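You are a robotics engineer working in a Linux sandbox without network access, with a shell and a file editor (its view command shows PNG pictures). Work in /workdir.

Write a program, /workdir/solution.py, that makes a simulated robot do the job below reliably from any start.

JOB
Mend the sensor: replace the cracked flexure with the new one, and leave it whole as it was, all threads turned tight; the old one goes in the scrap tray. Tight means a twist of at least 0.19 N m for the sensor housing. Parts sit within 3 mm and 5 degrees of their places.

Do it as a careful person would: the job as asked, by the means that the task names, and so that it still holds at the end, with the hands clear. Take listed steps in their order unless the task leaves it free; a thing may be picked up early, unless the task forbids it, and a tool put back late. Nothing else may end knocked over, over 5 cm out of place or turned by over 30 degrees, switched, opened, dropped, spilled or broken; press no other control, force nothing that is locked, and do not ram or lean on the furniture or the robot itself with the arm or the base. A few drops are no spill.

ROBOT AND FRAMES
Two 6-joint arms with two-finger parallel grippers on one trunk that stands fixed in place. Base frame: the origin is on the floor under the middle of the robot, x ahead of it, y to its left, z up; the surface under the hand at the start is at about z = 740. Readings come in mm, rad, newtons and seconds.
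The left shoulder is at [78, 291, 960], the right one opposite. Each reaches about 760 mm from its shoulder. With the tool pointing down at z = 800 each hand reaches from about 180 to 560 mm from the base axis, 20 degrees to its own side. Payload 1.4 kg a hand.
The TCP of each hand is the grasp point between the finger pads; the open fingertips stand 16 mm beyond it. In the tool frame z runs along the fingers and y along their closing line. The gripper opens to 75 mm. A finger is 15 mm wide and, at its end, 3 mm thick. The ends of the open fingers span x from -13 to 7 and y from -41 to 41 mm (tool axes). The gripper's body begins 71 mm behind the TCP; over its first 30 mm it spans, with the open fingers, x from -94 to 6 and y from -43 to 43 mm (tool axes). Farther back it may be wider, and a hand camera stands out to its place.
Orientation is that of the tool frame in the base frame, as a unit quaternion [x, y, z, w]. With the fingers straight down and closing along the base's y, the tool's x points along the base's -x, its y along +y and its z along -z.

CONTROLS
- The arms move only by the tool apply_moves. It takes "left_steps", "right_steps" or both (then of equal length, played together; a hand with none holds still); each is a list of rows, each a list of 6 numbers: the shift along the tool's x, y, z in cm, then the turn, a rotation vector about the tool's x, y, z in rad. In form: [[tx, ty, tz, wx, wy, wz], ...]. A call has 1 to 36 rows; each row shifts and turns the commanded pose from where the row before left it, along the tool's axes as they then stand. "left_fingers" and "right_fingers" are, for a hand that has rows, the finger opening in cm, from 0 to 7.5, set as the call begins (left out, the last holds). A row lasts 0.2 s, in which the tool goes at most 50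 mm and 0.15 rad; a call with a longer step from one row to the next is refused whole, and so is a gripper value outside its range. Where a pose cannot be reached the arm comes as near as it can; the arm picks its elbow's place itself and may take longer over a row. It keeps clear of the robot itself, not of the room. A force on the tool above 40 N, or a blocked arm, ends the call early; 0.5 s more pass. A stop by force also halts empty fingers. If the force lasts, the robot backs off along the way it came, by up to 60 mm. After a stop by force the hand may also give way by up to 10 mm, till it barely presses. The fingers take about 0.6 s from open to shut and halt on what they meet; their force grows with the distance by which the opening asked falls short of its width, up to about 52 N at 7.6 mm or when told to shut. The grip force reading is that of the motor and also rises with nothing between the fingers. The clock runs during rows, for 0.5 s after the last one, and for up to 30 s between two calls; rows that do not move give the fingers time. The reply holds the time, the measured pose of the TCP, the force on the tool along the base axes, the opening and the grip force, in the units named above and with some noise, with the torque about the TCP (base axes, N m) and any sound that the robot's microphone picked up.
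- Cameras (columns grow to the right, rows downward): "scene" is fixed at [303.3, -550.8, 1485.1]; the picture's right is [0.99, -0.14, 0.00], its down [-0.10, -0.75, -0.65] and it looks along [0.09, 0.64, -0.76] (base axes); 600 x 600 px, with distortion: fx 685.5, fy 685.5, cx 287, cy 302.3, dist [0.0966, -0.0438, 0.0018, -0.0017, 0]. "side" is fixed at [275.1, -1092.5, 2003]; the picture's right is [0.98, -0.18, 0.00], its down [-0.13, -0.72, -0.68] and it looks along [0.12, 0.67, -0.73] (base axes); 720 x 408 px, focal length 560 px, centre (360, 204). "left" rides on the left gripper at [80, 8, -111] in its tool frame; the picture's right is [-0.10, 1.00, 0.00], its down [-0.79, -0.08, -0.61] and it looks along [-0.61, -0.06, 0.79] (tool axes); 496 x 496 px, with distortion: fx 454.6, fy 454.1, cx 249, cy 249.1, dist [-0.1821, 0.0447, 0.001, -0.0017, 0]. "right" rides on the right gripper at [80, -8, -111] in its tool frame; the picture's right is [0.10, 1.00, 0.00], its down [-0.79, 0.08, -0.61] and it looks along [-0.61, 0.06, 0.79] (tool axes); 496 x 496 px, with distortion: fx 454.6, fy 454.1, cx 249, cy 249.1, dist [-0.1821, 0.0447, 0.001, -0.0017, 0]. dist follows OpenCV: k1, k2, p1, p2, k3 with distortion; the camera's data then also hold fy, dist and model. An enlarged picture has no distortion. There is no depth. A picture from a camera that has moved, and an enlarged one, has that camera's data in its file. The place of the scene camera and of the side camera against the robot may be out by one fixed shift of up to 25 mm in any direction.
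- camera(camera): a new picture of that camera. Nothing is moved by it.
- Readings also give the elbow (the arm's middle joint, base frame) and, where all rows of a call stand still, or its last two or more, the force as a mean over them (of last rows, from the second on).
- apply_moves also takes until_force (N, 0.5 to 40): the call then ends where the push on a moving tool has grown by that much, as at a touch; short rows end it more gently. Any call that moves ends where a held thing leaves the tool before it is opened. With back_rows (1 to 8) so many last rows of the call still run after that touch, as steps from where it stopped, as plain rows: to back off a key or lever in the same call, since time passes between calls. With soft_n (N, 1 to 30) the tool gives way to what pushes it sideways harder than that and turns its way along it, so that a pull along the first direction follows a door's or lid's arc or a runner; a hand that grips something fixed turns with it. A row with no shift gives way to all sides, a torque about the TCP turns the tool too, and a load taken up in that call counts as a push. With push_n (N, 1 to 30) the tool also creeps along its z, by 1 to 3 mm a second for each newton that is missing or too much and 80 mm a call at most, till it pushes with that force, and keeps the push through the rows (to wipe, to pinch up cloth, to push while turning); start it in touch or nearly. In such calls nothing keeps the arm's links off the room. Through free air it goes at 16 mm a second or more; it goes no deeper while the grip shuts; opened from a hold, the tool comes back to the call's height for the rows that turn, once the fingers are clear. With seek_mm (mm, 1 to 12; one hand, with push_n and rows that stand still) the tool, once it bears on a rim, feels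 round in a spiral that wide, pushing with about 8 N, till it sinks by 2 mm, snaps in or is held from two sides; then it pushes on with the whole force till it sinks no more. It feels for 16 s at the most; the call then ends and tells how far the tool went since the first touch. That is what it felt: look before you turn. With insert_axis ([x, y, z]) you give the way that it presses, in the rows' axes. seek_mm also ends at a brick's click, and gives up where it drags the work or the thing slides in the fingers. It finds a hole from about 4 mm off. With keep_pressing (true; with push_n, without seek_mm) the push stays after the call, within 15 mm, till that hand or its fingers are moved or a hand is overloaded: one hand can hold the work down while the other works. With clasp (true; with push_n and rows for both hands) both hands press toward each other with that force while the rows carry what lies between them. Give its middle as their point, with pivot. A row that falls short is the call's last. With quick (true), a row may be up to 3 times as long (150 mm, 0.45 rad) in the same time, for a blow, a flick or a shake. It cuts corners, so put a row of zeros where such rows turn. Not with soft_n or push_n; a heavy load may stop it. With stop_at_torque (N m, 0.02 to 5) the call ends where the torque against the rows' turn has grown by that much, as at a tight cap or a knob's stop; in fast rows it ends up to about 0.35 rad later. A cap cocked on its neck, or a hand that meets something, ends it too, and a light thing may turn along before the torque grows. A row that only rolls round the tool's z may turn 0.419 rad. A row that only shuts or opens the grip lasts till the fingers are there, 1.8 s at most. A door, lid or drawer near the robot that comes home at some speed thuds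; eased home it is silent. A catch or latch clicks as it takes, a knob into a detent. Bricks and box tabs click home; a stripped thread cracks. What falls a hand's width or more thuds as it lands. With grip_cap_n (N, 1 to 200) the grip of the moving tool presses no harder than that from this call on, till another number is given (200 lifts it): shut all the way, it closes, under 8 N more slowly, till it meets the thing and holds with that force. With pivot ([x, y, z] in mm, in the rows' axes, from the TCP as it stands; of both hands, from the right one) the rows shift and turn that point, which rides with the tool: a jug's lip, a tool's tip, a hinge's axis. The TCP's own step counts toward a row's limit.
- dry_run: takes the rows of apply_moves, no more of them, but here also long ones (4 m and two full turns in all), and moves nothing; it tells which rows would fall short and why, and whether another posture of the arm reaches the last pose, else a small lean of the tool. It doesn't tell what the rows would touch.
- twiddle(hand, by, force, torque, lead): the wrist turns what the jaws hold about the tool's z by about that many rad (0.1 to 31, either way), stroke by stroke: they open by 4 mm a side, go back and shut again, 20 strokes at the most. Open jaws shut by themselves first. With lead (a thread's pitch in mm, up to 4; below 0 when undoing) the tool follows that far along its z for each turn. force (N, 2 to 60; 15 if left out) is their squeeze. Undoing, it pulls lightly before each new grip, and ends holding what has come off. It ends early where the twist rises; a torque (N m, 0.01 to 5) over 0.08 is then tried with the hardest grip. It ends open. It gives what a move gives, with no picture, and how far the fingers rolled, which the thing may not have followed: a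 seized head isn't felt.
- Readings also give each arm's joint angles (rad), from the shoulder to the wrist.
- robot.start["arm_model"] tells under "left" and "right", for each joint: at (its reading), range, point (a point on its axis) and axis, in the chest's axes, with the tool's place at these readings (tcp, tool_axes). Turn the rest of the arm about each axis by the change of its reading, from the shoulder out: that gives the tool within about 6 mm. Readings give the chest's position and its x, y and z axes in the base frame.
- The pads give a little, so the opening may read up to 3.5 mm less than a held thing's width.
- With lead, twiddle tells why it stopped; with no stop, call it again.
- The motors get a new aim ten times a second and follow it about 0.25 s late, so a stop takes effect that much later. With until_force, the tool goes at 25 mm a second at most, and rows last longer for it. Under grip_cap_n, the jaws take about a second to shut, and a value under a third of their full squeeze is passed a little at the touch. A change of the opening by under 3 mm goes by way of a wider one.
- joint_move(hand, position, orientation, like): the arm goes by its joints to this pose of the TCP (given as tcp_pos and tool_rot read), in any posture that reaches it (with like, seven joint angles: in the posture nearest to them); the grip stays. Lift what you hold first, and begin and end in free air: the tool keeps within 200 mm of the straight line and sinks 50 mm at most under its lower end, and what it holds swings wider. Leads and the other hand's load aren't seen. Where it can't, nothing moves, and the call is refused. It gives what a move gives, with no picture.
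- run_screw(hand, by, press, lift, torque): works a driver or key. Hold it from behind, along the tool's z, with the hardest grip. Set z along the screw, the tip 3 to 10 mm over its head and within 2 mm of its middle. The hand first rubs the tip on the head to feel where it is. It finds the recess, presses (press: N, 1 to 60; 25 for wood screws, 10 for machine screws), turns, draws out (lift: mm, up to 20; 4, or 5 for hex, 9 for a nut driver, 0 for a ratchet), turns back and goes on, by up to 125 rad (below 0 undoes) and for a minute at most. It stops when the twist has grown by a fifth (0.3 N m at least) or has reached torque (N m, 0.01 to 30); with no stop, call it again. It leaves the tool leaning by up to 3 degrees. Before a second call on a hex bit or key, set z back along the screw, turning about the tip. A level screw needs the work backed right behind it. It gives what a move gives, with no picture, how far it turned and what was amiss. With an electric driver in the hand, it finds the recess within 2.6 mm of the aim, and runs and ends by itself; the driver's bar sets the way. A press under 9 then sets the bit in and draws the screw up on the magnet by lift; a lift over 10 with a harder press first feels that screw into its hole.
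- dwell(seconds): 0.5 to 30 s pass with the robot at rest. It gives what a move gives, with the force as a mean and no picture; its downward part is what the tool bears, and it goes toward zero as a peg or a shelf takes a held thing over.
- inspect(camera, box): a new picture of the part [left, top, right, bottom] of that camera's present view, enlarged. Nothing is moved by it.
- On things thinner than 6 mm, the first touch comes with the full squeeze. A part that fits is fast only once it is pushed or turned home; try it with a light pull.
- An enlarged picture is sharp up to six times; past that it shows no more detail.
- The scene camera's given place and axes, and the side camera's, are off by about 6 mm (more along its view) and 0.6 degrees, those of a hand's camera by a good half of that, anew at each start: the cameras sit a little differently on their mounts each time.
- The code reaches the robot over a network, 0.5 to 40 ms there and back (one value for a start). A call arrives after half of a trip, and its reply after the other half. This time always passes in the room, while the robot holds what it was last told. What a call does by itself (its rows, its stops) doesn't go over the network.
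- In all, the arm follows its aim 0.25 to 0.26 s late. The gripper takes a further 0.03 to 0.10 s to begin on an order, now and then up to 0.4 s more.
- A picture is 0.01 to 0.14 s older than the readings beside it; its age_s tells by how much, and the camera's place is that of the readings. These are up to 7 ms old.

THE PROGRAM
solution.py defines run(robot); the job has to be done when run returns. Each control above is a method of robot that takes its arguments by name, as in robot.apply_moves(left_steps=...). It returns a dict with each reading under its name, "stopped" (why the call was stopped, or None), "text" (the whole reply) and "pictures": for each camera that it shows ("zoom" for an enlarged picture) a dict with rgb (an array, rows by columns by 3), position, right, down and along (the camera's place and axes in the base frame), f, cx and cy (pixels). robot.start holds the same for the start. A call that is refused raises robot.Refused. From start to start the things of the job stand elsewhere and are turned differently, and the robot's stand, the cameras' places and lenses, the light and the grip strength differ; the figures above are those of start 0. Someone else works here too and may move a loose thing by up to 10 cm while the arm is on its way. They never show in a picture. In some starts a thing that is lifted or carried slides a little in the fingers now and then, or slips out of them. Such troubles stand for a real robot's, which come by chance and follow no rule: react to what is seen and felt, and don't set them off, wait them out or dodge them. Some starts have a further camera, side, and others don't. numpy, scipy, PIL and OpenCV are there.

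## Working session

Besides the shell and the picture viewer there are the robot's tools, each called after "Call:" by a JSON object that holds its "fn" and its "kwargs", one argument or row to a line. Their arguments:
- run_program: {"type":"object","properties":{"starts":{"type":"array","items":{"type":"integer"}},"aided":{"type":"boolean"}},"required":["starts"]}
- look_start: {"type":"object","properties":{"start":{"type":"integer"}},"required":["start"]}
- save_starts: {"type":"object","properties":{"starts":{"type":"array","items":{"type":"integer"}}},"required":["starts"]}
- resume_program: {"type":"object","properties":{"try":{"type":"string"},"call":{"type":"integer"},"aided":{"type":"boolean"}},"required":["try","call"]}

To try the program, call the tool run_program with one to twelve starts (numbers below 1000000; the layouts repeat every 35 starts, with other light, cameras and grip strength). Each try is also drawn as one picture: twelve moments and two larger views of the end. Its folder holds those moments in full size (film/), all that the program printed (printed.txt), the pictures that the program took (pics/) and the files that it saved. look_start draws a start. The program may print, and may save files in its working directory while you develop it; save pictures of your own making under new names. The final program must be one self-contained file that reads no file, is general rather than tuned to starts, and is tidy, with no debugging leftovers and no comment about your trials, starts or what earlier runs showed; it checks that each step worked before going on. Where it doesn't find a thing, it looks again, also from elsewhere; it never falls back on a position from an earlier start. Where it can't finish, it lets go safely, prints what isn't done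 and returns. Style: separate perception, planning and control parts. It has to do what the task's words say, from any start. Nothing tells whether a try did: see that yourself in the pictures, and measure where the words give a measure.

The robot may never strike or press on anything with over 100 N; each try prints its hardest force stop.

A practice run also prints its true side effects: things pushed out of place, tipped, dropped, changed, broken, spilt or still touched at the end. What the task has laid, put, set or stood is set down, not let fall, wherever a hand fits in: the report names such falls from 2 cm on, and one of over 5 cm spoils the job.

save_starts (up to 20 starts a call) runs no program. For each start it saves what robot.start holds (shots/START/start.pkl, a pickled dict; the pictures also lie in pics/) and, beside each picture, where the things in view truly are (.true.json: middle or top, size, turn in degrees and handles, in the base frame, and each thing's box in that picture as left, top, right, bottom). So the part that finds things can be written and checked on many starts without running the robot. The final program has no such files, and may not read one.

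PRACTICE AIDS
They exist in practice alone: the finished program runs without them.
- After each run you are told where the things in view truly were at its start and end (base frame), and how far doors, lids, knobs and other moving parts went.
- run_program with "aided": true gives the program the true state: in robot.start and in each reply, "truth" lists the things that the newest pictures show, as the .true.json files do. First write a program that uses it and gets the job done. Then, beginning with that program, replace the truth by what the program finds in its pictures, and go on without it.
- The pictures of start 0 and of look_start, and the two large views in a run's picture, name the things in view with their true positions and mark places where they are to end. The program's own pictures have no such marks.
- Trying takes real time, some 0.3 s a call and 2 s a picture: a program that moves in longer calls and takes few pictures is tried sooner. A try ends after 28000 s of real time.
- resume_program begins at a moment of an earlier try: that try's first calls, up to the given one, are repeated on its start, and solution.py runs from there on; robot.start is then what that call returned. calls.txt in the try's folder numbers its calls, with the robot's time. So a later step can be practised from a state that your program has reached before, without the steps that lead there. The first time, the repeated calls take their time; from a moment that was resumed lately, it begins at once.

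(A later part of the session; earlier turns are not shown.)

```bash
cd /workdir; cat src/g_job.py
```

```text
# ======================================================================== handling

GRIP, TURNING_GRIP, HARD_GRIP = 25, 28, 45  # N
TIGHT = 0.33  # N m as read: the twist asked for, the joints' friction and a reserve
NUDGES = [(0, 0), (0, 0), (1.6, 0), (-1.6, 0), (0, 1.6), (0, -1.6)]


class Fitter(Worker):
    """Takes, carries, sets down and screws the sensor's parts."""

    def grip(self, hand, pile, force):
        hand.close(force)
        if abs(hand.gap - pile.width + 0.8) > 2.5:
            gap = hand.gap
            self.planner.failed.append((hand.side, hand.pose))
            hand.open(pile.opening)
            raise Trouble(f"the fingers shut to {gap:.0f} mm, not on the {pile.name}")

    def approach(self, hand, pile, grasp, unsure=()):
        """Bring the open fingers round a pile, looking at it on the way."""
        planned, fitted = pile.T, pile not in self.bench.piles
        self.travel(hand, backed(planned @ grasp, FAR), pile.opening, [planned @ grasp])
        for back in (NEAR, 0.0, None):
            view = self.sight(hand, unsure)
            if not fitted and not self.observe(view, pile, 130 if back else 0):
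                if back is not None:
                    self.planner.failed.append((hand.side, planned @ grasp))
                    self.lose(pile)
                    raise Trouble(f"the {pile.name} is not where it was")
            change = offset(planned, pile.T)
            if norm(change[:3]) > 15 or norm(change[3:]) > 0.2:
                raise Trouble(f"the {pile.name} lies otherwise than was thought")
            if back is not None:
                hand.make_up()
                if hand.go(backed(pile.T @ grasp, back), 10 if back else 5, until_force=12):
                    self.planner.failed.append((hand.side, planned @ grasp))
                    hand.retreat(20)
                    raise Trouble(f"the fingers met something on the way to the {pile.name}")
        hand.settle(pile.T @ grasp, 1.0)
        note('at grasp', offset(pile.T @ grasp, hand.pose) * DEG)  #D

    def lose(self, pile):
        """Count each part of a pile as missing; of the hints, those near its last place stay."""
        bench, hints = self.bench, [site for site in pile.hints if apart(site.T, pile.T) < 50]
        bench.piles = [other for other in bench.piles if other is not pile]
        bench.bare &= bench.away_from(pile.T[:3, 3]) > 200
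        self.last_seen.append(pile.T[:3, 3])
        for part in pile.parts[::-1]:
            rise = part.seat - pile.foot.seat
            sites = [Site(site.kind, raised(site.T, rise), max(0, site.depth - rise)) for site in hints]
            bench.piles.append(Pile([part], None, hints=sites, fallen=True))

    def lift(self, hand, pile):
        """Take the gripped pile out of what it sits in."""
        bench = self.bench
        hand.load, hand.held = pile, centred(inv(hand.pose) @ pile.T, pile)
        pile.hints, pile.fallen, pile.misses = [Site("origin", pile.T, pile.depth)], False, 0
        bench.tower = [part for part in bench.tower if part not in pile.parts]
        bench.piles = [other for other in bench.piles if other is not pile]
        top = hand.pose[2, 3] + pile.depth + 17
        for _ in range(4):
            if not hand.shift(top - hand.pose[2, 3], 5, until_force=15):
                self.sight(hand)
                return
            hand.aim = displaced(hand.aim, offset(hand.aim, hand.reading) * [1, 1, 0, 0, 0, 0])
        raise Trouble(f"the {pile.name} does not come free")

    def fetch(self, hand, pile, grasp):
        self.use(hand)
        self.approach(hand, pile, grasp)
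        self.grip(hand, pile, GRIP)
        self.lift(hand, pile)

    def lower(self, hand, tool, beyond):
        """Go down towards the pose tool until the load bears. Returns how high over it that was."""
        for force in (8, 10, 13, 13, 13):
            before = hand.pose[2, 3]
            touched = hand.go(raised(tool, -beyond), 3, until_force=force)
            height = hand.pose[2, 3] - tool[2, 3]
            if not touched or height < 3 or (before - hand.pose[2, 3] < 2 and force > 10):
                break
        note('lowered', height, offset(tool, hand.pose) * DEG)  #D
        return height

    def bring(self, hand, site, turn):
        """Carry the load to its site and lower it until it rests there."""
        pile, snug, planned = hand.load, site.kind in ("base", "spares"), site.T

        def tool(height, nudge=(0, 0)):
            return pose([*nudge, height]) @ spun(site.T, turn) @ inv(hand.held)

        def look():
            view = self.sight(hand)
            if site.kind in ("tray", "spares"):
                if not self.observe_site(view, site.kind):
                    self.last_seen.append(site.T[:3, 3])
                    setattr(self.bench, site.kind, None)
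                    raise Trouble(f"the {site.kind} is not where it was")
                site.T = self.bench.site(site.kind).T
                if apart(site.T, planned) > 20:
                    raise Trouble(f"the {site.kind} lies otherwise than was thought")
            hand.make_up()

        pile.hints.append(Site(site.kind, spun(site.T, turn), site.depth))
        inject(self, hand, backed(tool(site.depth + 12), 18))  #D
        self.travel(hand, backed(tool(site.depth + 12), 18), then=[tool(site.depth + 5), tool(-6)])
        look()
        for nudge in NUDGES if snug else NUDGES[:1]:
            hand.go(tool(site.depth + 12, nudge), 8)
            if snug:
                look()
                hand.go(tool(site.depth + 4, nudge), 4)
                hand.settle(tool(site.depth + 4, nudge), height=False)
                if self.robot.truth: self.robot.camera(camera='scene'); note('over site', truth_of(self.robot, pile, hand.pose @ hand.held), offset(tool(site.depth + 4, nudge), hand.pose) * DEG)  #D
            height = self.lower(hand, tool(0, nudge), 7 if snug else 12)
            if height < (4.5 if snug else 7):
                return
            hand.shift(site.depth + 20 - height, 5)
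        self.planner.failed.append((hand.side, tool(0)))
        pile.misses += 1
        raise Trouble(f"the {pile.name} does not go down into its place")

    def release(self, hand, depth):
        """Open the fingers where the load now rests."""
        pile, hand.load = hand.load, None
        pile.T, pile.depth = hand.pose @ hand.held, depth
        self.bench.piles.append(pile)
        hand.open(pile.opening)

    def put(self, hand, site, turn):
        """Set the load down in its site, and see that it stays there."""
        pile = hand.load
        self.bring(hand, site, turn)
        self.release(hand, site.depth)
        hand.retreat(45)
        if not self.observe(self.sight(hand), pile):
            self.lose(pile)
            raise Trouble(f"the {pile.name} is not seen where it was put")

    # ---- the housing's thread

    def turner(self, hand, pitch, yaw):
        """The tool's pose round the housing, as far as that is now unscrewed."""
        height = HOUSING.seat + np.clip(self.bench.unscrewed * LEAD, 0, THREAD_LENGTH)
        return pose(self.bench.base[:3, 3] + height * UP) @ grasp_of(HOUSING, yaw, pitch)

    def swing(self, hand, pitch, yaw, push=0.0, held=True, **options):
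        """Turn the tool round the housing to this yaw. Tells whether the twist asked for stopped it."""
        bench = self.bench
        start = yaw + wrap(yaw_of(hand.pose) - yaw) if abs(wrap(yaw_of(hand.pose) - yaw)) < 1 else self.unwound(hand)
        turns = np.linspace(0, yaw - start, int(abs(yaw - start) / 0.135) + 2)[1:]
        hand.trim = np.zeros(6)
        stopped = hand.follow([raised(self.turner(hand, pitch, start + turn), held * turn * LEAD - push) for turn in turns],
                              **options)
        if held:
            bench.unscrewed += (self.unwound(hand) if stopped else yaw) - start
        return stopped

    def unwound(self, hand):
        bearing = hand.chain.bearing(self.bench.base[:3, 3])
        return bearing + wrap(yaw_of(hand.pose) - bearing)

    def regrip(self, hand, pitch, yaw, force, look=True):
        """Let go of the housing, turn the open fingers back to this yaw and take it again."""
        hand.open(75)
        self.swing(hand, pitch, yaw, held=False)
        if look:
            self.sight(hand, [HOUSING])
        hand.settle(self.turner(hand, pitch, yaw), 1.5)
        self.grip(hand, Pile([HOUSING], None), force)

    def reach_housing(self, hand, pitch, start, end):
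        """Bring the open fingers round the housing, having seen the base from both ends of the stroke."""
        self.use(hand)
        for yaw in (end, (start + end) / 2):
            self.travel(hand, backed(self.turner(hand, pitch, yaw), FAR - 15), 75)
            self.sight(hand, [HOUSING] * (not self.bench.tight))
        grasp = grasp_of(HOUSING, start, pitch)
        pile = Pile([HOUSING], self.turner(hand, pitch, start) @ inv(grasp))
        self.approach(hand, pile, grasp, [HOUSING] * (not self.bench.tight))
        return pile

    def unscrew(self):
        """Turn the housing to the left until a light pull frees it, then lift it off."""
        bench, full = self.bench, THREAD_LENGTH / LEAD
        hand, pitch, low, high = self.planner.choose_arc(self.hands, self.busy)
        pile = self.reach_housing(hand, pitch, low, high)
        self.grip(hand, pile, HARD_GRIP if bench.tight else TURNING_GRIP)
        bench.tight = False
        for stroke in range(24):
            nearly = bench.unscrewed + high - low > full - 2
            self.swing(hand, pitch, high, -2.5 * nearly, **({"stop_at_torque": 0.3} if nearly else {}))
            note('stroke', bench.unscrewed, hand.twist, truth_of(self.robot, pile, None, True))  #D
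            if nearly:
                start = hand.pose[2, 3]
                hand.shift(13, 3, until_force=12)
                note('pull', hand.pose[2, 3] - start)  #D
                if hand.pose[2, 3] - start > 6:
                    pile.T = hand.pose @ inv(grasp_of(HOUSING, yaw_of(hand.pose), pitch))
                    pile.depth = TABLE + PIN_TOP - pile.T[2, 3]
                    return self.lift(hand, pile)
                hand.go(self.turner(hand, pitch, self.unwound(hand)))
            if bench.unscrewed > full + 12:
                break
            self.regrip(hand, pitch, low, TURNING_GRIP, stroke < 2)
        hand.open(75)
        raise Trouble("the housing does not come off its thread")

    def start_thread(self, hand):
        """Set the held housing on its thread, with the wrist wound back for the first stroke."""
        bench, site = self.bench, self.bench.seat(HOUSING)
        _, pitch, low, high = self.planner.choose_arc([hand], hand)
        turn = self.planner.choose_site(hand, [site], (low + high) / 2)[1]
        if turn is None:
            raise Trouble("the housing cannot be brought to the base as it is held")
        self.bring(hand, site, turn)
        self.release(hand, site.depth)
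        bench.tower.append(bench.piles.pop().foot)
        bench.unscrewed, bench.tight = THREAD_LENGTH / LEAD, False

    def screw(self):
        """Turn the housing to the right until it seats, then on until the twist shows it tight."""
        bench = self.bench
        hand, pitch, low, high = self.planner.choose_arc(self.hands, self.busy)
        pile = self.reach_housing(hand, pitch, high, low)
        self.grip(hand, pile, TURNING_GRIP)
        for stroke in range(24):
            stopped = self.swing(hand, pitch, low, 2.0 * (stroke < 2), stop_at_torque=0.22)
            note('stroke', bench.unscrewed, hand.twist, stopped, truth_of(self.robot, pile, None, True))  #D
            if stopped and self.tighten(hand, pitch, low, high):
                hand.open(75)
                return self.check_seat(hand)
            if bench.unscrewed < -12:
                break
            self.regrip(hand, pitch, high, TURNING_GRIP, stroke < 2)
        hand.open(75)
        raise Trouble("the housing does not get tight")

    def check_seat(self, hand):
        """See that the tight housing has come all the way down; if not, take it off for a new start."""
        bench, pile = self.bench, Pile([HOUSING], raised(self.bench.base, HOUSING.seat))
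        hand.retreat(FAR)
        seen = self.observe(self.sight(hand, [HOUSING]), pile)
        high = pile.T[2, 3] - TABLE - HOUSING.seat
        note('housing seat', seen, high, np.degrees(lean_of(pile.T)), bench.unscrewed)  #D
        if seen and high > 3.0 and bench.unscrewed > 6:
            self.unscrew()
            raise Trouble("the housing jammed before it was home")
        bench.unscrewed, bench.tight = 0.0, True

    def tighten(self, hand, pitch, low, high):
        """Turn on against the resistance that was met. Tells whether the twist stays high enough."""
        if self.unwound(hand) < low + 0.7:
            self.regrip(hand, pitch, (low + high) / 2, TURNING_GRIP, False)
        twists = []
        for _ in range(3):
            self.swing(hand, pitch, self.unwound(hand) - 0.22)
            twists.append(hand.twist)
        note('tighten', twists, truth_of(self.robot, Pile([HOUSING], None), None, True))  #D
        return min(twists[1:]) > TIGHT


def centred(held, pile):
    """The pose of a pile in the tool's frame, with its middle drawn onto the fingers' middle."""
    return pose([0, -apply(held, (pile.foot.tip + 5) * UP)[1], 0]) @ held


# ============================================================================= job

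MAX_STEPS, MAX_TROUBLES, MAX_REPEATS = 120, 16, 5


class Job(Fitter):
    """Works from the state of the bench towards the mended sensor, one checked step at a time."""

    def sites_for(self, pile):
        """Where a pile should go now; none if it is to wait on the table."""
        bench = self.bench
        if pile.foot is OLD:
            return [bench.site("tray")]
        due = OLD not in bench.tower and pile.foot is MENDED[len(bench.tower)] and pile.misses < 2
        due &= not any(other is not pile and apart(other.T, bench.base) < 60 for other in bench.astray())
        due &= bench.tight or HOUSING not in bench.tower
        due &= pile.foot is STYLUS or pile.T is None or lean_of(pile.T) < ON_SIDE
        return [bench.seat(pile.foot)] if due else [bench.site("spares")] if pile.foot is STYLUS else []

    def spots(self):
        """Free spots on the table; the hand looks round for more while there are none."""
        for x, y in ((-120, 90), (-120, -90), (90, -90), (90, 90)):
            spots = self.bench.free_spots()
            if spots and spots[0].price < 3.5:
                break
            self.look_at(apply(self.bench.base, [x, y, 0]), 300)
        return self.bench.free_spots()

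    def choices(self, pile):
        """Lists of sites for a pile, the best first. Last of all it may be laid on its side, to be taken anew."""
        yield self.sites_for(pile)
        if pile.foot is STYLUS:
            yield [self.bench.site("spares")]
        spots = self.spots()
        yield spots
        if len(pile.parts) == 1 and lean_of(pile.T) > ON_SIDE:
            yield [Site("table", spun(spot.T, yaw) @ pile.foot.prone, price=spot.price)
                   for spot in spots[:2] for yaw in YAWS[::3]]

    def take(self, pile):
        """Pick up a pile or, if it is hemmed in, one that stands in its way."""
        near = [other for other in self.bench.piles if other is not pile and other.T is not None
                and apart(other.T, pile.T) < 120 and not other.depth]
        for wanted in [pile, *sorted(near, key=lambda other: apart(other.T, pile.T))]:
            for sites in self.choices(wanted):
                hand, grasp = self.planner.choose_grasp(wanted, sites, self.busy)
                if hand:
                    return self.fetch(hand, wanted, grasp)
        if pile in self.bench.piles:
            self.lose(pile)
        raise Trouble(f"no hand can take the {pile.name}")

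    def place(self, hand):
        """Bring the load to where it belongs or, failing that, to a free spot on the table."""
        bench, pile = self.bench, hand.load
        choices = (self.planner.choose_site(hand, sites) for sites in self.choices(pile))
        site, turn = next((choice for choice in choices if choice[0]), (None, None))
        if site is None:
            pile.misses += 1
            raise Trouble(f"there is no room for the {pile.name}")
        if site.kind == "base" and pile.foot is HOUSING:
            return self.start_thread(hand)
        self.put(hand, site, turn)
        if site.kind == "base":
            miss = offset(site.T, pile.T)
            note('seated', pile.name, miss * DEG)  #D
            if norm(miss[:2]) > 3 or abs(miss[2]) > 4.5 or lean_of(pile.T) > 0.07:
                raise Trouble(f"the {pile.name} does not sit right")
            bench.piles.remove(pile)
            bench.tower += pile.parts
            self.planner.failed.clear()
        elif pile.misses > 1 and pile.foot.pinned:
            self.lose(pile)  # its rings may not lie as was thought, so they are looked at afresh, one by one
        pile.misses = 0

    def take_off_top(self):
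        bench = self.bench
        top, new, socket = bench.tower[-1], bench.pile_of(NEW), bench.site("spares")
        if top is HOUSING:
            self.spots()
            return self.unscrew()
        if top is STYLUS and self.planner.hems_in(Pile([STYLUS], socket.T), new):
            return self.take(new)
        parts = [top] if top in (STYLUS, OLD) else bench.tower[1:]
        site = bench.seat(parts[0])
        self.take(Pile(parts, site.T, site.depth))

    def scrapped(self):
        pile, tray = self.bench.pile_of(OLD), self.bench.tray
        if pile is None or pile.T is None or tray is None:
            return False
        return np.abs(apply(inv(tray), pile.T[:3, 3])[:2]).max() < 32 and pile.T[2, 3] < TABLE + TRAY_FLOOR + 8

    def step(self):
        """Do what comes next. Tells whether anything was left to do."""
        bench, holder = self.bench, next((hand for hand in self.hands if hand.load), None)
        if self.must_search():
            self.search()
        elif holder:
            self.place(holder)
        elif bench.astray():
            self.take(bench.astray()[0])
        elif OLD in bench.tower:
            self.take_off_top()
        elif not self.scrapped():
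            self.take(bench.pile_of(OLD))
        elif HOUSING in bench.tower and not bench.tight:
            self.screw()
        elif bench.tower != MENDED:
            self.take(bench.pile_of(MENDED[len(bench.tower)]))
        else:
            return False
        return True

    def recover(self):
        """After a failed step: see whether each load is still in the fingers, and how."""
        for hand in self.hands:
            if hand.load:
                snapshot(self.robot, 'recover')  #D
                try:
                    hand.play([hand.aim] * 3)
                    if hand.gap > 3 and hand.load.misses < 3:
                        self.sight(hand)
                        continue
                except Trouble:
                    pass
                self.let_go(hand)
                snapshot(self.robot, 'lost')  #D

    def let_go(self, hand):
        """Count the load as missing. What is still in the fingers is set down by feel on a free spot."""
        pile = hand.load
        pile.T = hand.pose @ hand.held
        self.lose(pile)
        if hand.gap > 3:
            hand.held, hand.blind = inv(hand.pose) @ raised(pile.T, pile.foot.tip - pile.height), True
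            try:
                site, turn = self.planner.choose_site(hand, self.spots())
                if site:
                    self.travel(hand, raised(spun(site.T, turn), 15) @ inv(hand.held))
            except Trouble as trouble:
                print(f"The {pile.name} is set down where it is: {trouble}.")
            hand.load, hand.blind = None, False
            self.lower(hand, at_height(hand.pose, TABLE + 14), 0)
            self.last_seen.append(hand.pose[:3, 3])
        hand.load = None
        hand.open(pile.opening)
        hand.retreat(50)

    def undone(self):
        """What is still missing of the job, in words."""
        if self.bench is None or OLD in self.bench.tower:
            return ["the cracked flexure is still in the sensor"]
        left = [f"the {part.name} is not fitted" for part in MENDED if part not in self.bench.tower]
        left += ["the housing is not tight"] * (not self.bench.tight)
        return left + ["the cracked flexure is not in the scrap tray"] * (not self.scrapped())

    def work(self):
        if not self.bench:  #D
            self.find_sensor()  #D
        self.find_sensor()  #F
        troubles, shaken = collections.Counter(), False
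        for _ in range(MAX_STEPS):
            try:
                if shaken:
                    self.recover()
                shaken = False
                note('=== STEP', [p.name for p in self.bench.tower], [(p.name, None if p.T is None else p.T[:3, 3].round(1)) for p in self.bench.piles], [h.load and h.load.name for h in self.hands]); checkpoint(self, CALLS[0])  #D
                if not self.step():
                    return
            except Trouble as trouble:
                note('!!! TROUBLE', trouble)  #D
                troubles[str(trouble)] += trouble.weight
                if sum(troubles.values()) > MAX_TROUBLES or troubles[str(trouble)] > MAX_REPEATS:
                    raise
                print(f"Trying again: {trouble}.")
                shaken = True
        raise Trouble("too many steps")

    def withdraw(self):
        for hand in self.hands:
            try:
                if hand.load:
                    self.let_go(hand)
                self.rest(hand)
            except Trouble as trouble:
                print(f"The {hand.side} hand stays where it is: {trouble}.")


def run(robot):
    robot = Counted(robot)  #D
    job = Job(robot) if not RESUME else resumed(robot)  #D
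    job = Job(robot)  #F
    try:
        job.work()
        print("The sensor is mended and the cracked flexure lies in the scrap tray.")
    except Trouble as trouble:
        print(f"Given up: {trouble}. Not done: {'; '.join(job.undone())}.")
    job.withdraw()
    note('END')  #D
```

```bash
cd /workdir; cat src/d_control.py src/f_scout.py
```

```text
# ========================================================================= control

class Hand:
    """One arm. Its poses are the motors' readings, corrected by what its camera has shown of the base.

    A Kalman filter holds that correction as offsets of the joints, of the tool and of the arm's
    foot, and a rest that only counts near the anchor, the reading at the last sighting.
    """

    SPREAD = np.repeat([0.03, 1.0, 0.004, 15.0, 0.02, 0.04, 1.0, 0.005], [6, 3, 3, 3, 2, 1, 3, 3])
    PLAY = spread(0.25, 0.25, 0.25, 0.0012, 0.0012, 0.0012)
    TOOL, FOOT, REST = slice(6, 12), slice(12, 18), slice(18, 24)

    def __init__(self, robot, side):
        self.robot, self.side, self.chain = robot, side, Chain(robot.start, side)
        self.error, self.doubt = np.zeros(24), np.diag(self.SPREAD ** 2)
        self.read(robot.start)
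        self.aim, self.anchor, self.trim = self.reading, self.reading, np.zeros(6)
        self.mount, self.mounts = inv(self.reading) @ View(robot.start["pictures"][side]).place, []
        self.sightings = 0
        self.load = self.held = None  # the pile in the fingers, and its pose in the tool's frame
        self.blind = False  # whether the load is felt, but not recognised in the picture

    def read(self, reply):
        def value(name):
            return np.array(reply[f"{self.side}_{name}"], float)
        self.reading = pose(value("tcp_pos"), Rotation.from_quat(value("tool_rot")).as_matrix())
        self.joints, self.twist = value("joint angles")[self.chain.used], value("torque")[2]
        self.gap = float(value("finger_gap"))
        self.reply = reply  #D

    # ---- where the tool truly is

    def nearness(self, readings):
        return closeness(readings, self.anchor, 150, 0.7)

    def terms(self, joints, readings):
        """How each entry of the filter displaces the tool."""
        return np.concatenate([self.chain.sensitivity(joints), self.nearness(readings)[:, None, None] * np.eye(6)], 2)

    @property
    def pose(self):
        return displaced(self.reading, self.terms(self.joints[None], self.reading[None])[0] @ self.error)

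    @property
    def trunk(self):
        """The pose of the robot's own frame in the work frame."""
        shift, yaw = self.error[self.FOOT][:3], self.error[self.FOOT][5]
        return upright(shift + MIDDLE, yaw) @ pose(-MIDDLE)

    def as_read(self, poses):
        """The readings at which the tool is truly at these poses, and the joints' margin there."""
        readings, (joints, miss) = poses, self.chain.inverse(poses)
        for _ in range(2):
            readings = displaced(poses, -self.terms(joints, readings) @ self.error)
            joints, miss = self.chain.inverse(readings, joints)
        return readings, self.chain.margin(joints) - miss / 20

    def eased(self, poses):
        """The poses, turned about the TCP as far as it takes to keep the wrist off its stops."""
        low, high = self.chain.limits[3:].T
        for _ in range(2):
            joints = self.chain.inverse(self.as_read(poses)[0])[0]
            allowed = np.c_[joints[:, :3], np.clip(joints[:, 3:], low + 0.09, high - 0.09)]
            turns = self.chain.forward(allowed)[0] @ self.chain.forward(joints)[0].transpose(0, 2, 1)
            poses = displaced(poses, np.c_[0 * poses[:, :3, 3], rotvec(turns)])
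        return poses

    def carried_over(self):
        """The filter's state and doubt with the anchor moved here, and how that state displaces the tool."""
        keep, fresh = np.ones(24), np.zeros(24)
        keep[self.REST] = self.nearness(self.reading[None])[0]
        fresh[self.REST] = (1 - keep[self.REST] ** 2) * self.SPREAD[self.REST] ** 2
        terms = np.c_[self.chain.sensitivity(self.joints[None])[0], np.eye(6)]
        return self.error * keep, self.doubt * np.outer(keep, keep) + np.diag(fresh), terms

    def pose_doubt(self):
        _, doubt, terms = self.carried_over()
        return terms @ doubt @ terms.T + self.PLAY

    def learn(self, T, noise):
        """Take in that the tool is now truly at T, give or take the covariance noise."""
        miss, (error, doubt, terms) = offset(self.pose, T), self.carried_over()
        surprise = miss @ np.linalg.solve(self.pose_doubt() + noise, miss)
        note('  learn', self.side, miss * DEG, 'surprise', surprise, 'noise', np.sqrt(np.diag(noise)) * DEG)  #D
        doubt[self.REST, self.REST] += np.diag(self.SPREAD[self.REST] ** 2) * np.clip(surprise / 15 - 1, 0, 10)
        gain = doubt @ terms.T @ np.linalg.inv(terms @ doubt @ terms.T + self.PLAY + noise)
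        self.error, self.doubt, self.anchor = error + gain @ miss, doubt - gain @ terms @ doubt, self.reading
        self.sightings += 1

    def remount(self, mount):
        """Take in a measure of where the camera sits on the tool; the camera's own pose stays as it is."""
        self.mounts.append(mount)
        mean = displaced(self.mount, np.median([offset(self.mount, m) for m in self.mounts], 0))
        if self.sightings:
            self.error[self.TOOL] += offset(np.eye(4), self.mount @ inv(mean))
        self.mount = mean

    def look(self, picture=None):
        view = View(picture or self.robot.camera(camera=self.side)["pictures"][self.side])
        view.place = self.pose @ self.mount
        if self.gap > 73 and len(self.mounts) < 7:
            fingers = fit_mount(view, self.mount, self.gap)
            note('  mount', self.side, fingers.share, (inv(fingers.T) @ view.place)[:3, 3])  #D
            if fingers.share > 0.75:
                self.remount(inv(fingers.T) @ view.place)
                view.place = self.pose @ self.mount
        block_gripper(view, self.pose, self.gap)
        return view

    # ---- moving

    def rows(self, start, aims):
        steps = [inv(last) @ aim for last, aim in zip([start, *aims], aims)]
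        return {f"{self.side}_steps": [np.r_[step[:3, 3] / 10, rotvec(step[:3, :3])].tolist() for step in steps]}

    def play(self, aims, gap=None, **options):
        """Go through aims (poses as read). Tells whether the force or the twist asked for ended the way."""
        aims = [step for last, aim in zip([self.aim, *aims], aims) for step in line(last, aim, 45, 0.145)]
        if gap is not None:
            options[f"{self.side}_fingers"] = float(np.clip(gap, 0, 75)) / 10
        for first in range(0, len(aims), 36):
            start, part, width = self.aim, aims[first:first + 36], self.gap
            try:
                reply = self.robot.apply_moves(**self.rows(start, part), **options)
            except self.robot.Refused as refusal:
                raise Trouble(f"a move of the {self.side} hand was refused: {refusal}") from refusal
            self.read(reply)
            self.aim, stopped = part[-1], reply.get("stopped")
            trace(self, part, options)  #D
            if stopped and "row's line" in stopped:
                self.aim = min([start, *line(start, self.aim, 0.25)], key=lambda T: norm(offset(T, self.reading)[:3]))
            elif stopped or norm(offset(self.aim, self.reading)[:3]) > 15:
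                self.aim = self.reading
                if "amount asked" not in (stopped or ""):
                    raise Trouble(f"the {self.side} hand was stopped: {stopped or 'it fell short'}")
            if self.load and abs(self.gap - width) > 2.0:
                raise Trouble(f"the {self.load.name} has slipped")
            if stopped:
                return True
        return False

    def aims(self, poses):
        return list(displaced(self.as_read(np.array(poses))[0], self.trim))

    def follow(self, poses, **options):
        aims = self.aims(poses)
        return self.play([*aims, aims[-1]], **options)

    def go(self, T, pace=15.0, **options):
        aim = self.aims([T])[0]
        return self.play([*line(self.aim, aim, pace), aim], **options)

    def retreat(self, distance):
        """Draw the tool back along the fingers, as far as the arm can."""
        way = self.eased(np.array(line(self.pose, backed(self.pose, distance), 15)))
        possible = np.cumprod(self.as_read(way)[1] > 0.03).sum()
        if possible:
            self.follow(way[:possible])

    def can_follow(self, poses):
        aims = self.aims(poses[::-1][::len(poses) // 36 + 1][::-1])
        try:
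            reply = self.robot.dry_run(**self.rows(self.aim, aims))
        except self.robot.Refused:
            return False
        if reply.get(f"{self.side} hand would fall short"): note('  DRY', reply['text'][:300])  #D
        return not reply.get(f"{self.side} hand would fall short")

    def start_afresh(self):
        """Drop the trim, and trust the reading if the command has drifted away from it."""
        lag, self.trim = offset(self.reading, self.aim), np.zeros(6)
        if norm(lag[:3]) > 6 or norm(lag[3:]) > 0.025:
            self.aim = self.reading

    def make_up(self):
        """Add to later aims the lag that the joints' friction now causes, other than in height."""
        limit = np.array([6, 6, 0, 0.04, 0.04, 0.04])
        self.trim = np.clip(offset(self.reading, self.aim), -limit, limit)

    def settle(self, T, within=0.7, height=True):
        """Work the tool to T against the joints' friction."""
        for _ in range(3):
            miss = offset(self.pose, T) * [1, 1, height, 1, 1, 1]
            if norm(miss[:2]) < within and abs(miss[2]) < within and norm(miss[3:]) < 0.015:
                break
            self.play([displaced(self.aim, miss)] * 2)
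        self.make_up()

    def shift(self, dz, pace=10.0, **options):
        """Go straight up or down from where the tool is."""
        here, there = self.as_read(np.array([self.pose, raised(self.pose, dz)]))[0]
        aim = displaced(self.aim, offset(here, there))
        return self.play([*line(self.aim, aim, pace), aim], **options)

    def open(self, gap):
        self.play([self.aim] * 3, gap)

    def close(self, force):
        self.play([self.aim] * 5, 0, grip_cap_n=force)


# ================================================================= moving and looking

class Worker:
    """Moves one hand at a time about the bench and keeps the bench up to date with what it sees."""

    def __init__(self, robot):
        self.robot, self.hands = robot, [Hand(robot, side) for side in ("left", "right")]
        self.planner, self.bench = Planner(self.hands), None
        self.busy, self.clues, self.last_seen = None, {}, []

    def travel(self, hand, goal, gap=None, then=()):
        """Bring the hand to goal, provided that it could go on through the poses then."""
        hand.start_afresh()
        for way in self.planner.routes(hand, goal)[:3]:
            if hand.can_follow([*way, *then]):
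                hand.follow(way, gap=gap)
                return
        self.planner.failed.append((hand.side, goal))
        raise NoWay(f"the {hand.side} hand has no way to where it should go")

    def rest(self, hand):
        if norm(offset(hand.pose, self.planner.home(hand))[:3]) > 60:
            self.travel(hand, self.planner.home(hand))

    def use(self, hand):
        """Make room for this hand, and let it learn its errors if it is new to the work."""
        for other in self.hands:
            if other is not hand:
                self.rest(other)
        self.busy = hand
        for swing, pitch in ((0.0, 0.3), (0.9, 0.1), (-0.9, 0.1), (0.4, 0.0), (-0.4, 0.4)):
            if self.bench and hand.sightings < 4:
                self.look_from(hand, self.bench.base[:3, 3] + 25 * UP, 270, swing, pitch)

    # ---- one picture

    def sight(self, hand, unsure=(), picture=None):
        """A picture, with the hand's pose and its hold on its load brought up to date from it."""
        view = hand.look(picture)
        keep(view, 'sight', tool=hand.pose, held=hand.held, load=hand.load and [p.name for p in hand.load.parts], base=self.bench.base, tower=[p.name for p in self.bench.tower], gap=hand.gap)  #D
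        if hand.load and not hand.blind:
            self.measure_hold(hand, view)
        if hand.load:
            view = view.without([apply(hand.pose @ hand.held, solid.hull(1.5)) for solid in hand.load.solids])
        self.register(hand, view.without(self.hulls()), unsure)
        view.place = hand.pose @ hand.mount
        if hand.sightings:
            self.bench.bare |= bare_table(view, self.bench.base[:3, 3], Bench.HALF, Bench.STEP)
        return view

    def hulls(self, but=None):
        """The loose piles as convex bodies; for the sake of the pile but, what else may hide it instead of it."""
        bench = self.bench
        things = [(pile.T, pile.solids) for pile in bench.piles if pile.T is not None and pile is not but]
        if but and (but.T is None or apart(but.T, bench.base) > 60):
            things.append((bench.base, stacked(bench.tower, 0)[0]))
        if but and but.T is not None and not but.depth and bench.spares is not None:
            things.append((bench.spares, [SOCKET]))
        return [apply(T, solid.hull(2)) for T, solids in things for solid in solids]

    def register(self, hand, view, unsure):
        """Correct the hand's pose by the base, if that is in view."""
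        base, tool, model = self.bench.base, hand.pose, base_model(self.bench.tower, unsure)
        if view.shows(view.project(apply(base, model(apply(inv(base), view.place[:3, 3]))[0]))).sum() < 60:
            show(view, 'nobase')  #D
            return
        doubt = 4 * turned(hand.pose_doubt(), base[:3, :3].T)
        fit = best_fit(view, model, base, doubt, apply(inv(base), tool[:3, 3]), enough=0.72)
        if hand.sightings < 3 and not fit.holds(0.7, 130):
            fit = find_base(view, self.bench.tower, yaw_of(base) + np.array([-0.12, 0, 0.12]), unsure)
            if not (fit and fit.holds(0.65, 120)):
                show(view, 'basemiss', fit)  #D
                return
            fit = Fit(view, model, fit.T, doubt, NARROW, apply(inv(fit.T), tool[:3, 3]))
        note('  base', fit.share, fit.count); show(view, 'base', fit)  #D
        if fit.holds(0.58, 50):
            hand.learn(base @ inv(fit.T) @ tool, 9 * turned(fit.cov, base[:3, :3]))

    def measure_hold(self, hand, view):
        pile, guess = hand.load, hand.pose @ hand.held
        axes = rot(yaw_of(hand.pose) * UP)
        fit = fit_pile(view, pile, guess, turned(spread(0.4, 0.3, 1.5, 0.008, 0.02, 0.03), axes), tries=1)
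        for slide in range(0, int(pile.foot.height - pile.foot.tip), 8):
            if fit.share < 0.7:
                other = fit_pile(view, pile, raised(guess, -slide), turned(spread(4, 1.5, 6, 0.04, 0.15, 0.15), axes))
                fit = other if other.merit > 1.4 * fit.merit else fit
        note('  hold', pile.name, fit.share, fit.count, offset(hand.held, inv(hand.pose) @ fit.T) * DEG)  #D
        if not fit.holds(0.5 if len(pile.parts) == 1 else 0.58, 40):
            show(view, 'holdmiss', fit); keep(view, 'holdmiss', guess=guess, parts=[p.name for p in pile.parts])  #D
            raise Trouble(f"the {pile.name} is not seen in the fingers")
        hand.held = inv(hand.pose) @ fit.T
        show(view, 'held', fit)  #D

    def observe(self, view, pile, reach=0.0, least=0.6):
        """Bring the pile's pose up to date; it may have been moved by up to reach. Tells whether it was seen."""
        view, guess, screens = view.without(self.hulls(pile)), pile.T, screens_of(pile, pile.depth)

        def sound(fit):
            clear = pile.foot is STYLUS and fit.holds(0.5, 60) and colours_match(view, pile, fit.T)
            return (clear or fit.holds(least, 40)) and not self.bench.occupied(pile, fit.T)

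        fit = fit_pile(view, pile, guess, spread(3, 3, 2.5, 0.02, 0.02, 0.08), screens, 3)
        if pile.foot in (OLD, NEW) and not pile.depth:
            crosswise = fit_pile(view, pile, spun(fit.T, np.pi / 2), spread(1, 1, 1, 0.02, 0.02, 0.03), tries=0)
            fit = best_of([fit, crosswise])
        if fit.share < 0.72:
            fit = best_of([fit, fit_pile(view, pile, guess, spread(5, 5, 5, 0.12, 0.12, 0.15), screens, 12)])
        if reach and not sound(fit):
            fit = find_pile(view, pile, guess[:3, 3], reach, yaw_of(guess)) or fit
        note('  observe', pile.name, fit.share, fit.count, offset(guess, fit.T) * DEG, truth_of(self.robot, pile, fit.T))  #D
        show(view, 'observe', fit)  #D
        if not sound(fit):
            keep(view, 'obsmiss', guess=guess, parts=[p.name for p in pile.parts])  #D
            return False
        pile.T = fit.T
        return True

    def observe_site(self, view, kind):
        """Bring the pose of the tray or the spares board up to date. Tells whether it was seen."""
        bench = self.bench
        fit = (fit_tray if kind == "tray" else fit_spares)(view.without(self.hulls()), getattr(bench, kind))
        note('  site', kind, fit.share, fit.count, offset(getattr(bench, kind), fit.T) * DEG); show(view, kind, fit)  #D
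        if fit.holds(0.6, 35):
            setattr(bench, kind, levelled(fit.T, [*SOCKET.xy, SOCKET.high] if kind == "spares" else [0, 0, 0]))
        return fit.holds(0.6, 35)

    # ---- searching

    def find_sensor(self):
        """Pin the work frame to the sensor's base."""
        def base_in(hand, picture=None):
            view = hand.look(picture)
            fit = find_base(view, AS_FOUND, np.arange(24) * np.pi / 24)
            note('find base', hand.side, fit and (fit.share, fit.count, fit.T[:3, 3])); show(view, 'find', fit)  #D
            return [np.r_[fit.T[:2, 3], wrap(yaw_of(fit.T), np.pi)]] if fit and fit.holds(0.65, 120) else []

        pictures = [(hand, self.robot.start["pictures"][hand.side]) for hand in self.hands]
        found = [place for hand, picture in pictures for place in base_in(hand, picture)]
        for y, x, hand in itertools.product((40, 180, -100), (400, 500, 300), self.hands):
            if found:
                break
            self.use(hand)
            if self.reach_viewpoint(hand, np.array([x, y, TABLE]), 370):
                found, pictures = base_in(hand), []
        if not found:
            raise Trouble("the sensor was not found")
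        x, y, _ = np.mean(found, 0)
        yaw = found[0][2] + np.mean([wrap(place[2] - found[0][2], np.pi) for place in found])
        self.bench = self.planner.bench = Bench(upright([x, y, TABLE], yaw))
        for hand, picture in pictures:
            self.gather(hand, self.sight(hand, picture=picture))

    def reach_viewpoint(self, hand, target, distance, swing=0.0, pitch=0.15):
        goal, cost = self.planner.viewpoint(hand, target, distance, swing, pitch)
        note('viewpoint', hand.side, target, cost, goal[:3, 3])  #D
        try:
            if cost < HOPELESS:
                self.travel(hand, goal, None if hand.load else 75)
        except NoWay:
            return False
        return cost < HOPELESS

    def look_from(self, hand, target, distance, swing=0.0, pitch=0.15):
        """Look at a place and note clues to all that is missing."""
        if self.reach_viewpoint(hand, target, distance, swing, pitch):
            view = self.sight(hand)
            self.gather(hand, view)
            return view

    def look_at(self, target, distance, swing=0.0, pitch=0.15):
        """The same with the hand that is best placed for it; a hand that holds something stays in use."""
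        hands = [hand for hand in self.hands if hand.load] or self.hands
        hand = min(hands, key=lambda h: self.planner.viewpoint(h, target, distance, swing, pitch)[1] + 3 * (h is not self.busy))
        self.use(hand)
        return self.look_from(hand, target, distance, swing, pitch)

    def missing(self):
        return [*(pile for pile in self.bench.piles if pile.T is None),
                *(kind for kind in ("tray", "spares") if getattr(self.bench, kind) is None)]

    def must_search(self):
        """Lost parts wait while a hand is full, or while something lies astray that may cover them."""
        wait = self.bench.astray() or any(hand.load for hand in self.hands)
        return any(not (wait and isinstance(thing, Pile)) for thing in self.missing())

    def gather(self, hand, view):
        """Note where missing things seem to be."""
        if not hand.sightings:
            return
        bench, middle = self.bench, view.aim_at(TABLE)
        for thing in self.missing():
            if thing == "tray":
                T, score = match_patch(view, "red", (55, 55), TABLE + 12, middle, 260)
            elif thing == "spares":
                T, score = match_patch(view, "green", SPARES.high[:2], TABLE + SPARES.top, middle, 260)
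            else:
                fits = [*self.at_hints(view, thing), find_pile(view.without(self.hulls(thing)), thing, middle, 260)]
                fit = best_of(fit for fit in fits if fit and bench.on_table(fit.T[:3, 3])
                              and not bench.occupied(thing, fit.T))
                T, score = (fit.T, fit.share - 0.15) if fit and fit.count > 30 else (None, 0)
                show(view, 'clue', fit)  #D
            note('  clue', getattr(thing, 'name', thing), score, None if T is None else T[:3, 3])  #D
            if score > 0.25:
                self.clues.setdefault(thing, []).append((score, T))

    def at_hints(self, view, pile):
        """Fits of a lost pile in, or on the mouth of, the site that it came from or was meant for."""
        view = view.without(self.hulls())
        for site in pile.hints:
            for rise in {0, site.depth * pile.foot.pinned}:
                doubt = spread(4, 4, 8, 0.1, 0.1, 0.1)
                fit = fit_pile(view, pile, raised(site.T, rise), doubt, screens_of(pile, site.depth))
                if fit.T[2, 3] > site.T[2, 3] - 7 and colours_match(view, pile, fit.T):
                    yield fit

    def confirm(self, thing, T, swing):
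        """Take a closer look at a clue."""
        bench, is_pile = self.bench, isinstance(thing, Pile)
        view = self.look_at(T[:3, 3], 210 if is_pile else 270, swing)
        if view is None:
            return
        if is_pile:
            in_socket = thing.foot is STYLUS and lean_of(T) < 0.3
            depths = [site.mouth - T[2, 3] for site in thing.hints if apart(site.T, T) < 25]
            thing.T, thing.depth = T, max([(SOCKET.high - SOCKET.low) * in_socket, *depths])
            seen = self.observe(view, thing, 40, 0.7 if lean_of(T) > 0.2 else 0.62)
            if not (seen and colours_match(view.without(self.hulls(thing)), thing, thing.T)):
                thing.T = None
        elif thing == "tray":
            bench.tray = match_patch(view, "red", (55, 55), TABLE + 12, T[:3, 3], 70)[0]
            if not self.observe_site(view, "tray"):
                bench.tray = None
        else:
            board, score = match_patch(view, "green", SPARES.high[:2], TABLE + SPARES.top, T[:3, 3], 70)
            fit = best_of([fit_spares(view.without(self.hulls()), spun(board, turn), True) for turn in (0, np.pi)])
            note('  board', score, board[:3, 3], 'socket', fit.share, fit.count, fit.T[:3, 3]); show(view, 'socket', fit)  #D
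            if score > 0.3 and fit.holds(0.6, 70):
                bench.spares = levelled(fit.T, [*SOCKET.xy, SOCKET.high])

    def follow_clues(self, swing, least):
        for thing in self.missing():
            for _ in range(3):
                clues = sorted(self.clues.pop(thing, []), key=lambda clue: -clue[0])
                if thing not in self.missing() or not clues or clues[0][0] < least:
                    self.clues[thing] = clues if thing in self.missing() else []
                    break
                self.confirm(thing, clues[0][1], swing)
                self.clues[thing] = [clue for clue in self.clues.get(thing, []) + clues if apart(clue[1], clues[0][1]) > 30]

    def search(self):
        """Look round, first where things were last seen, until there is something to go on with."""
        around = [(-130, 0), (-90, -190), (-90, 190), (70, -170), (70, 170), (110, 0), (-190, -230), (-190, 230)]
        places = [*self.last_seen[::-1][:2], *(apply(self.bench.base, [x, y, 0]) for x, y in around)]
        for swing, distance in ((0.0, 340), (0.8, 280), (-0.8, 280)):
            for place in places:
                self.follow_clues(swing, 0.42)
                if not self.must_search():
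                    return
                self.look_at(np.r_[max(place[0], 230), place[1], TABLE], distance, swing)
            self.follow_clues(swing, 0.0)
        if self.must_search():
            raise Missing("not found: " + ", ".join(getattr(thing, "name", thing) for thing in self.missing()))
```

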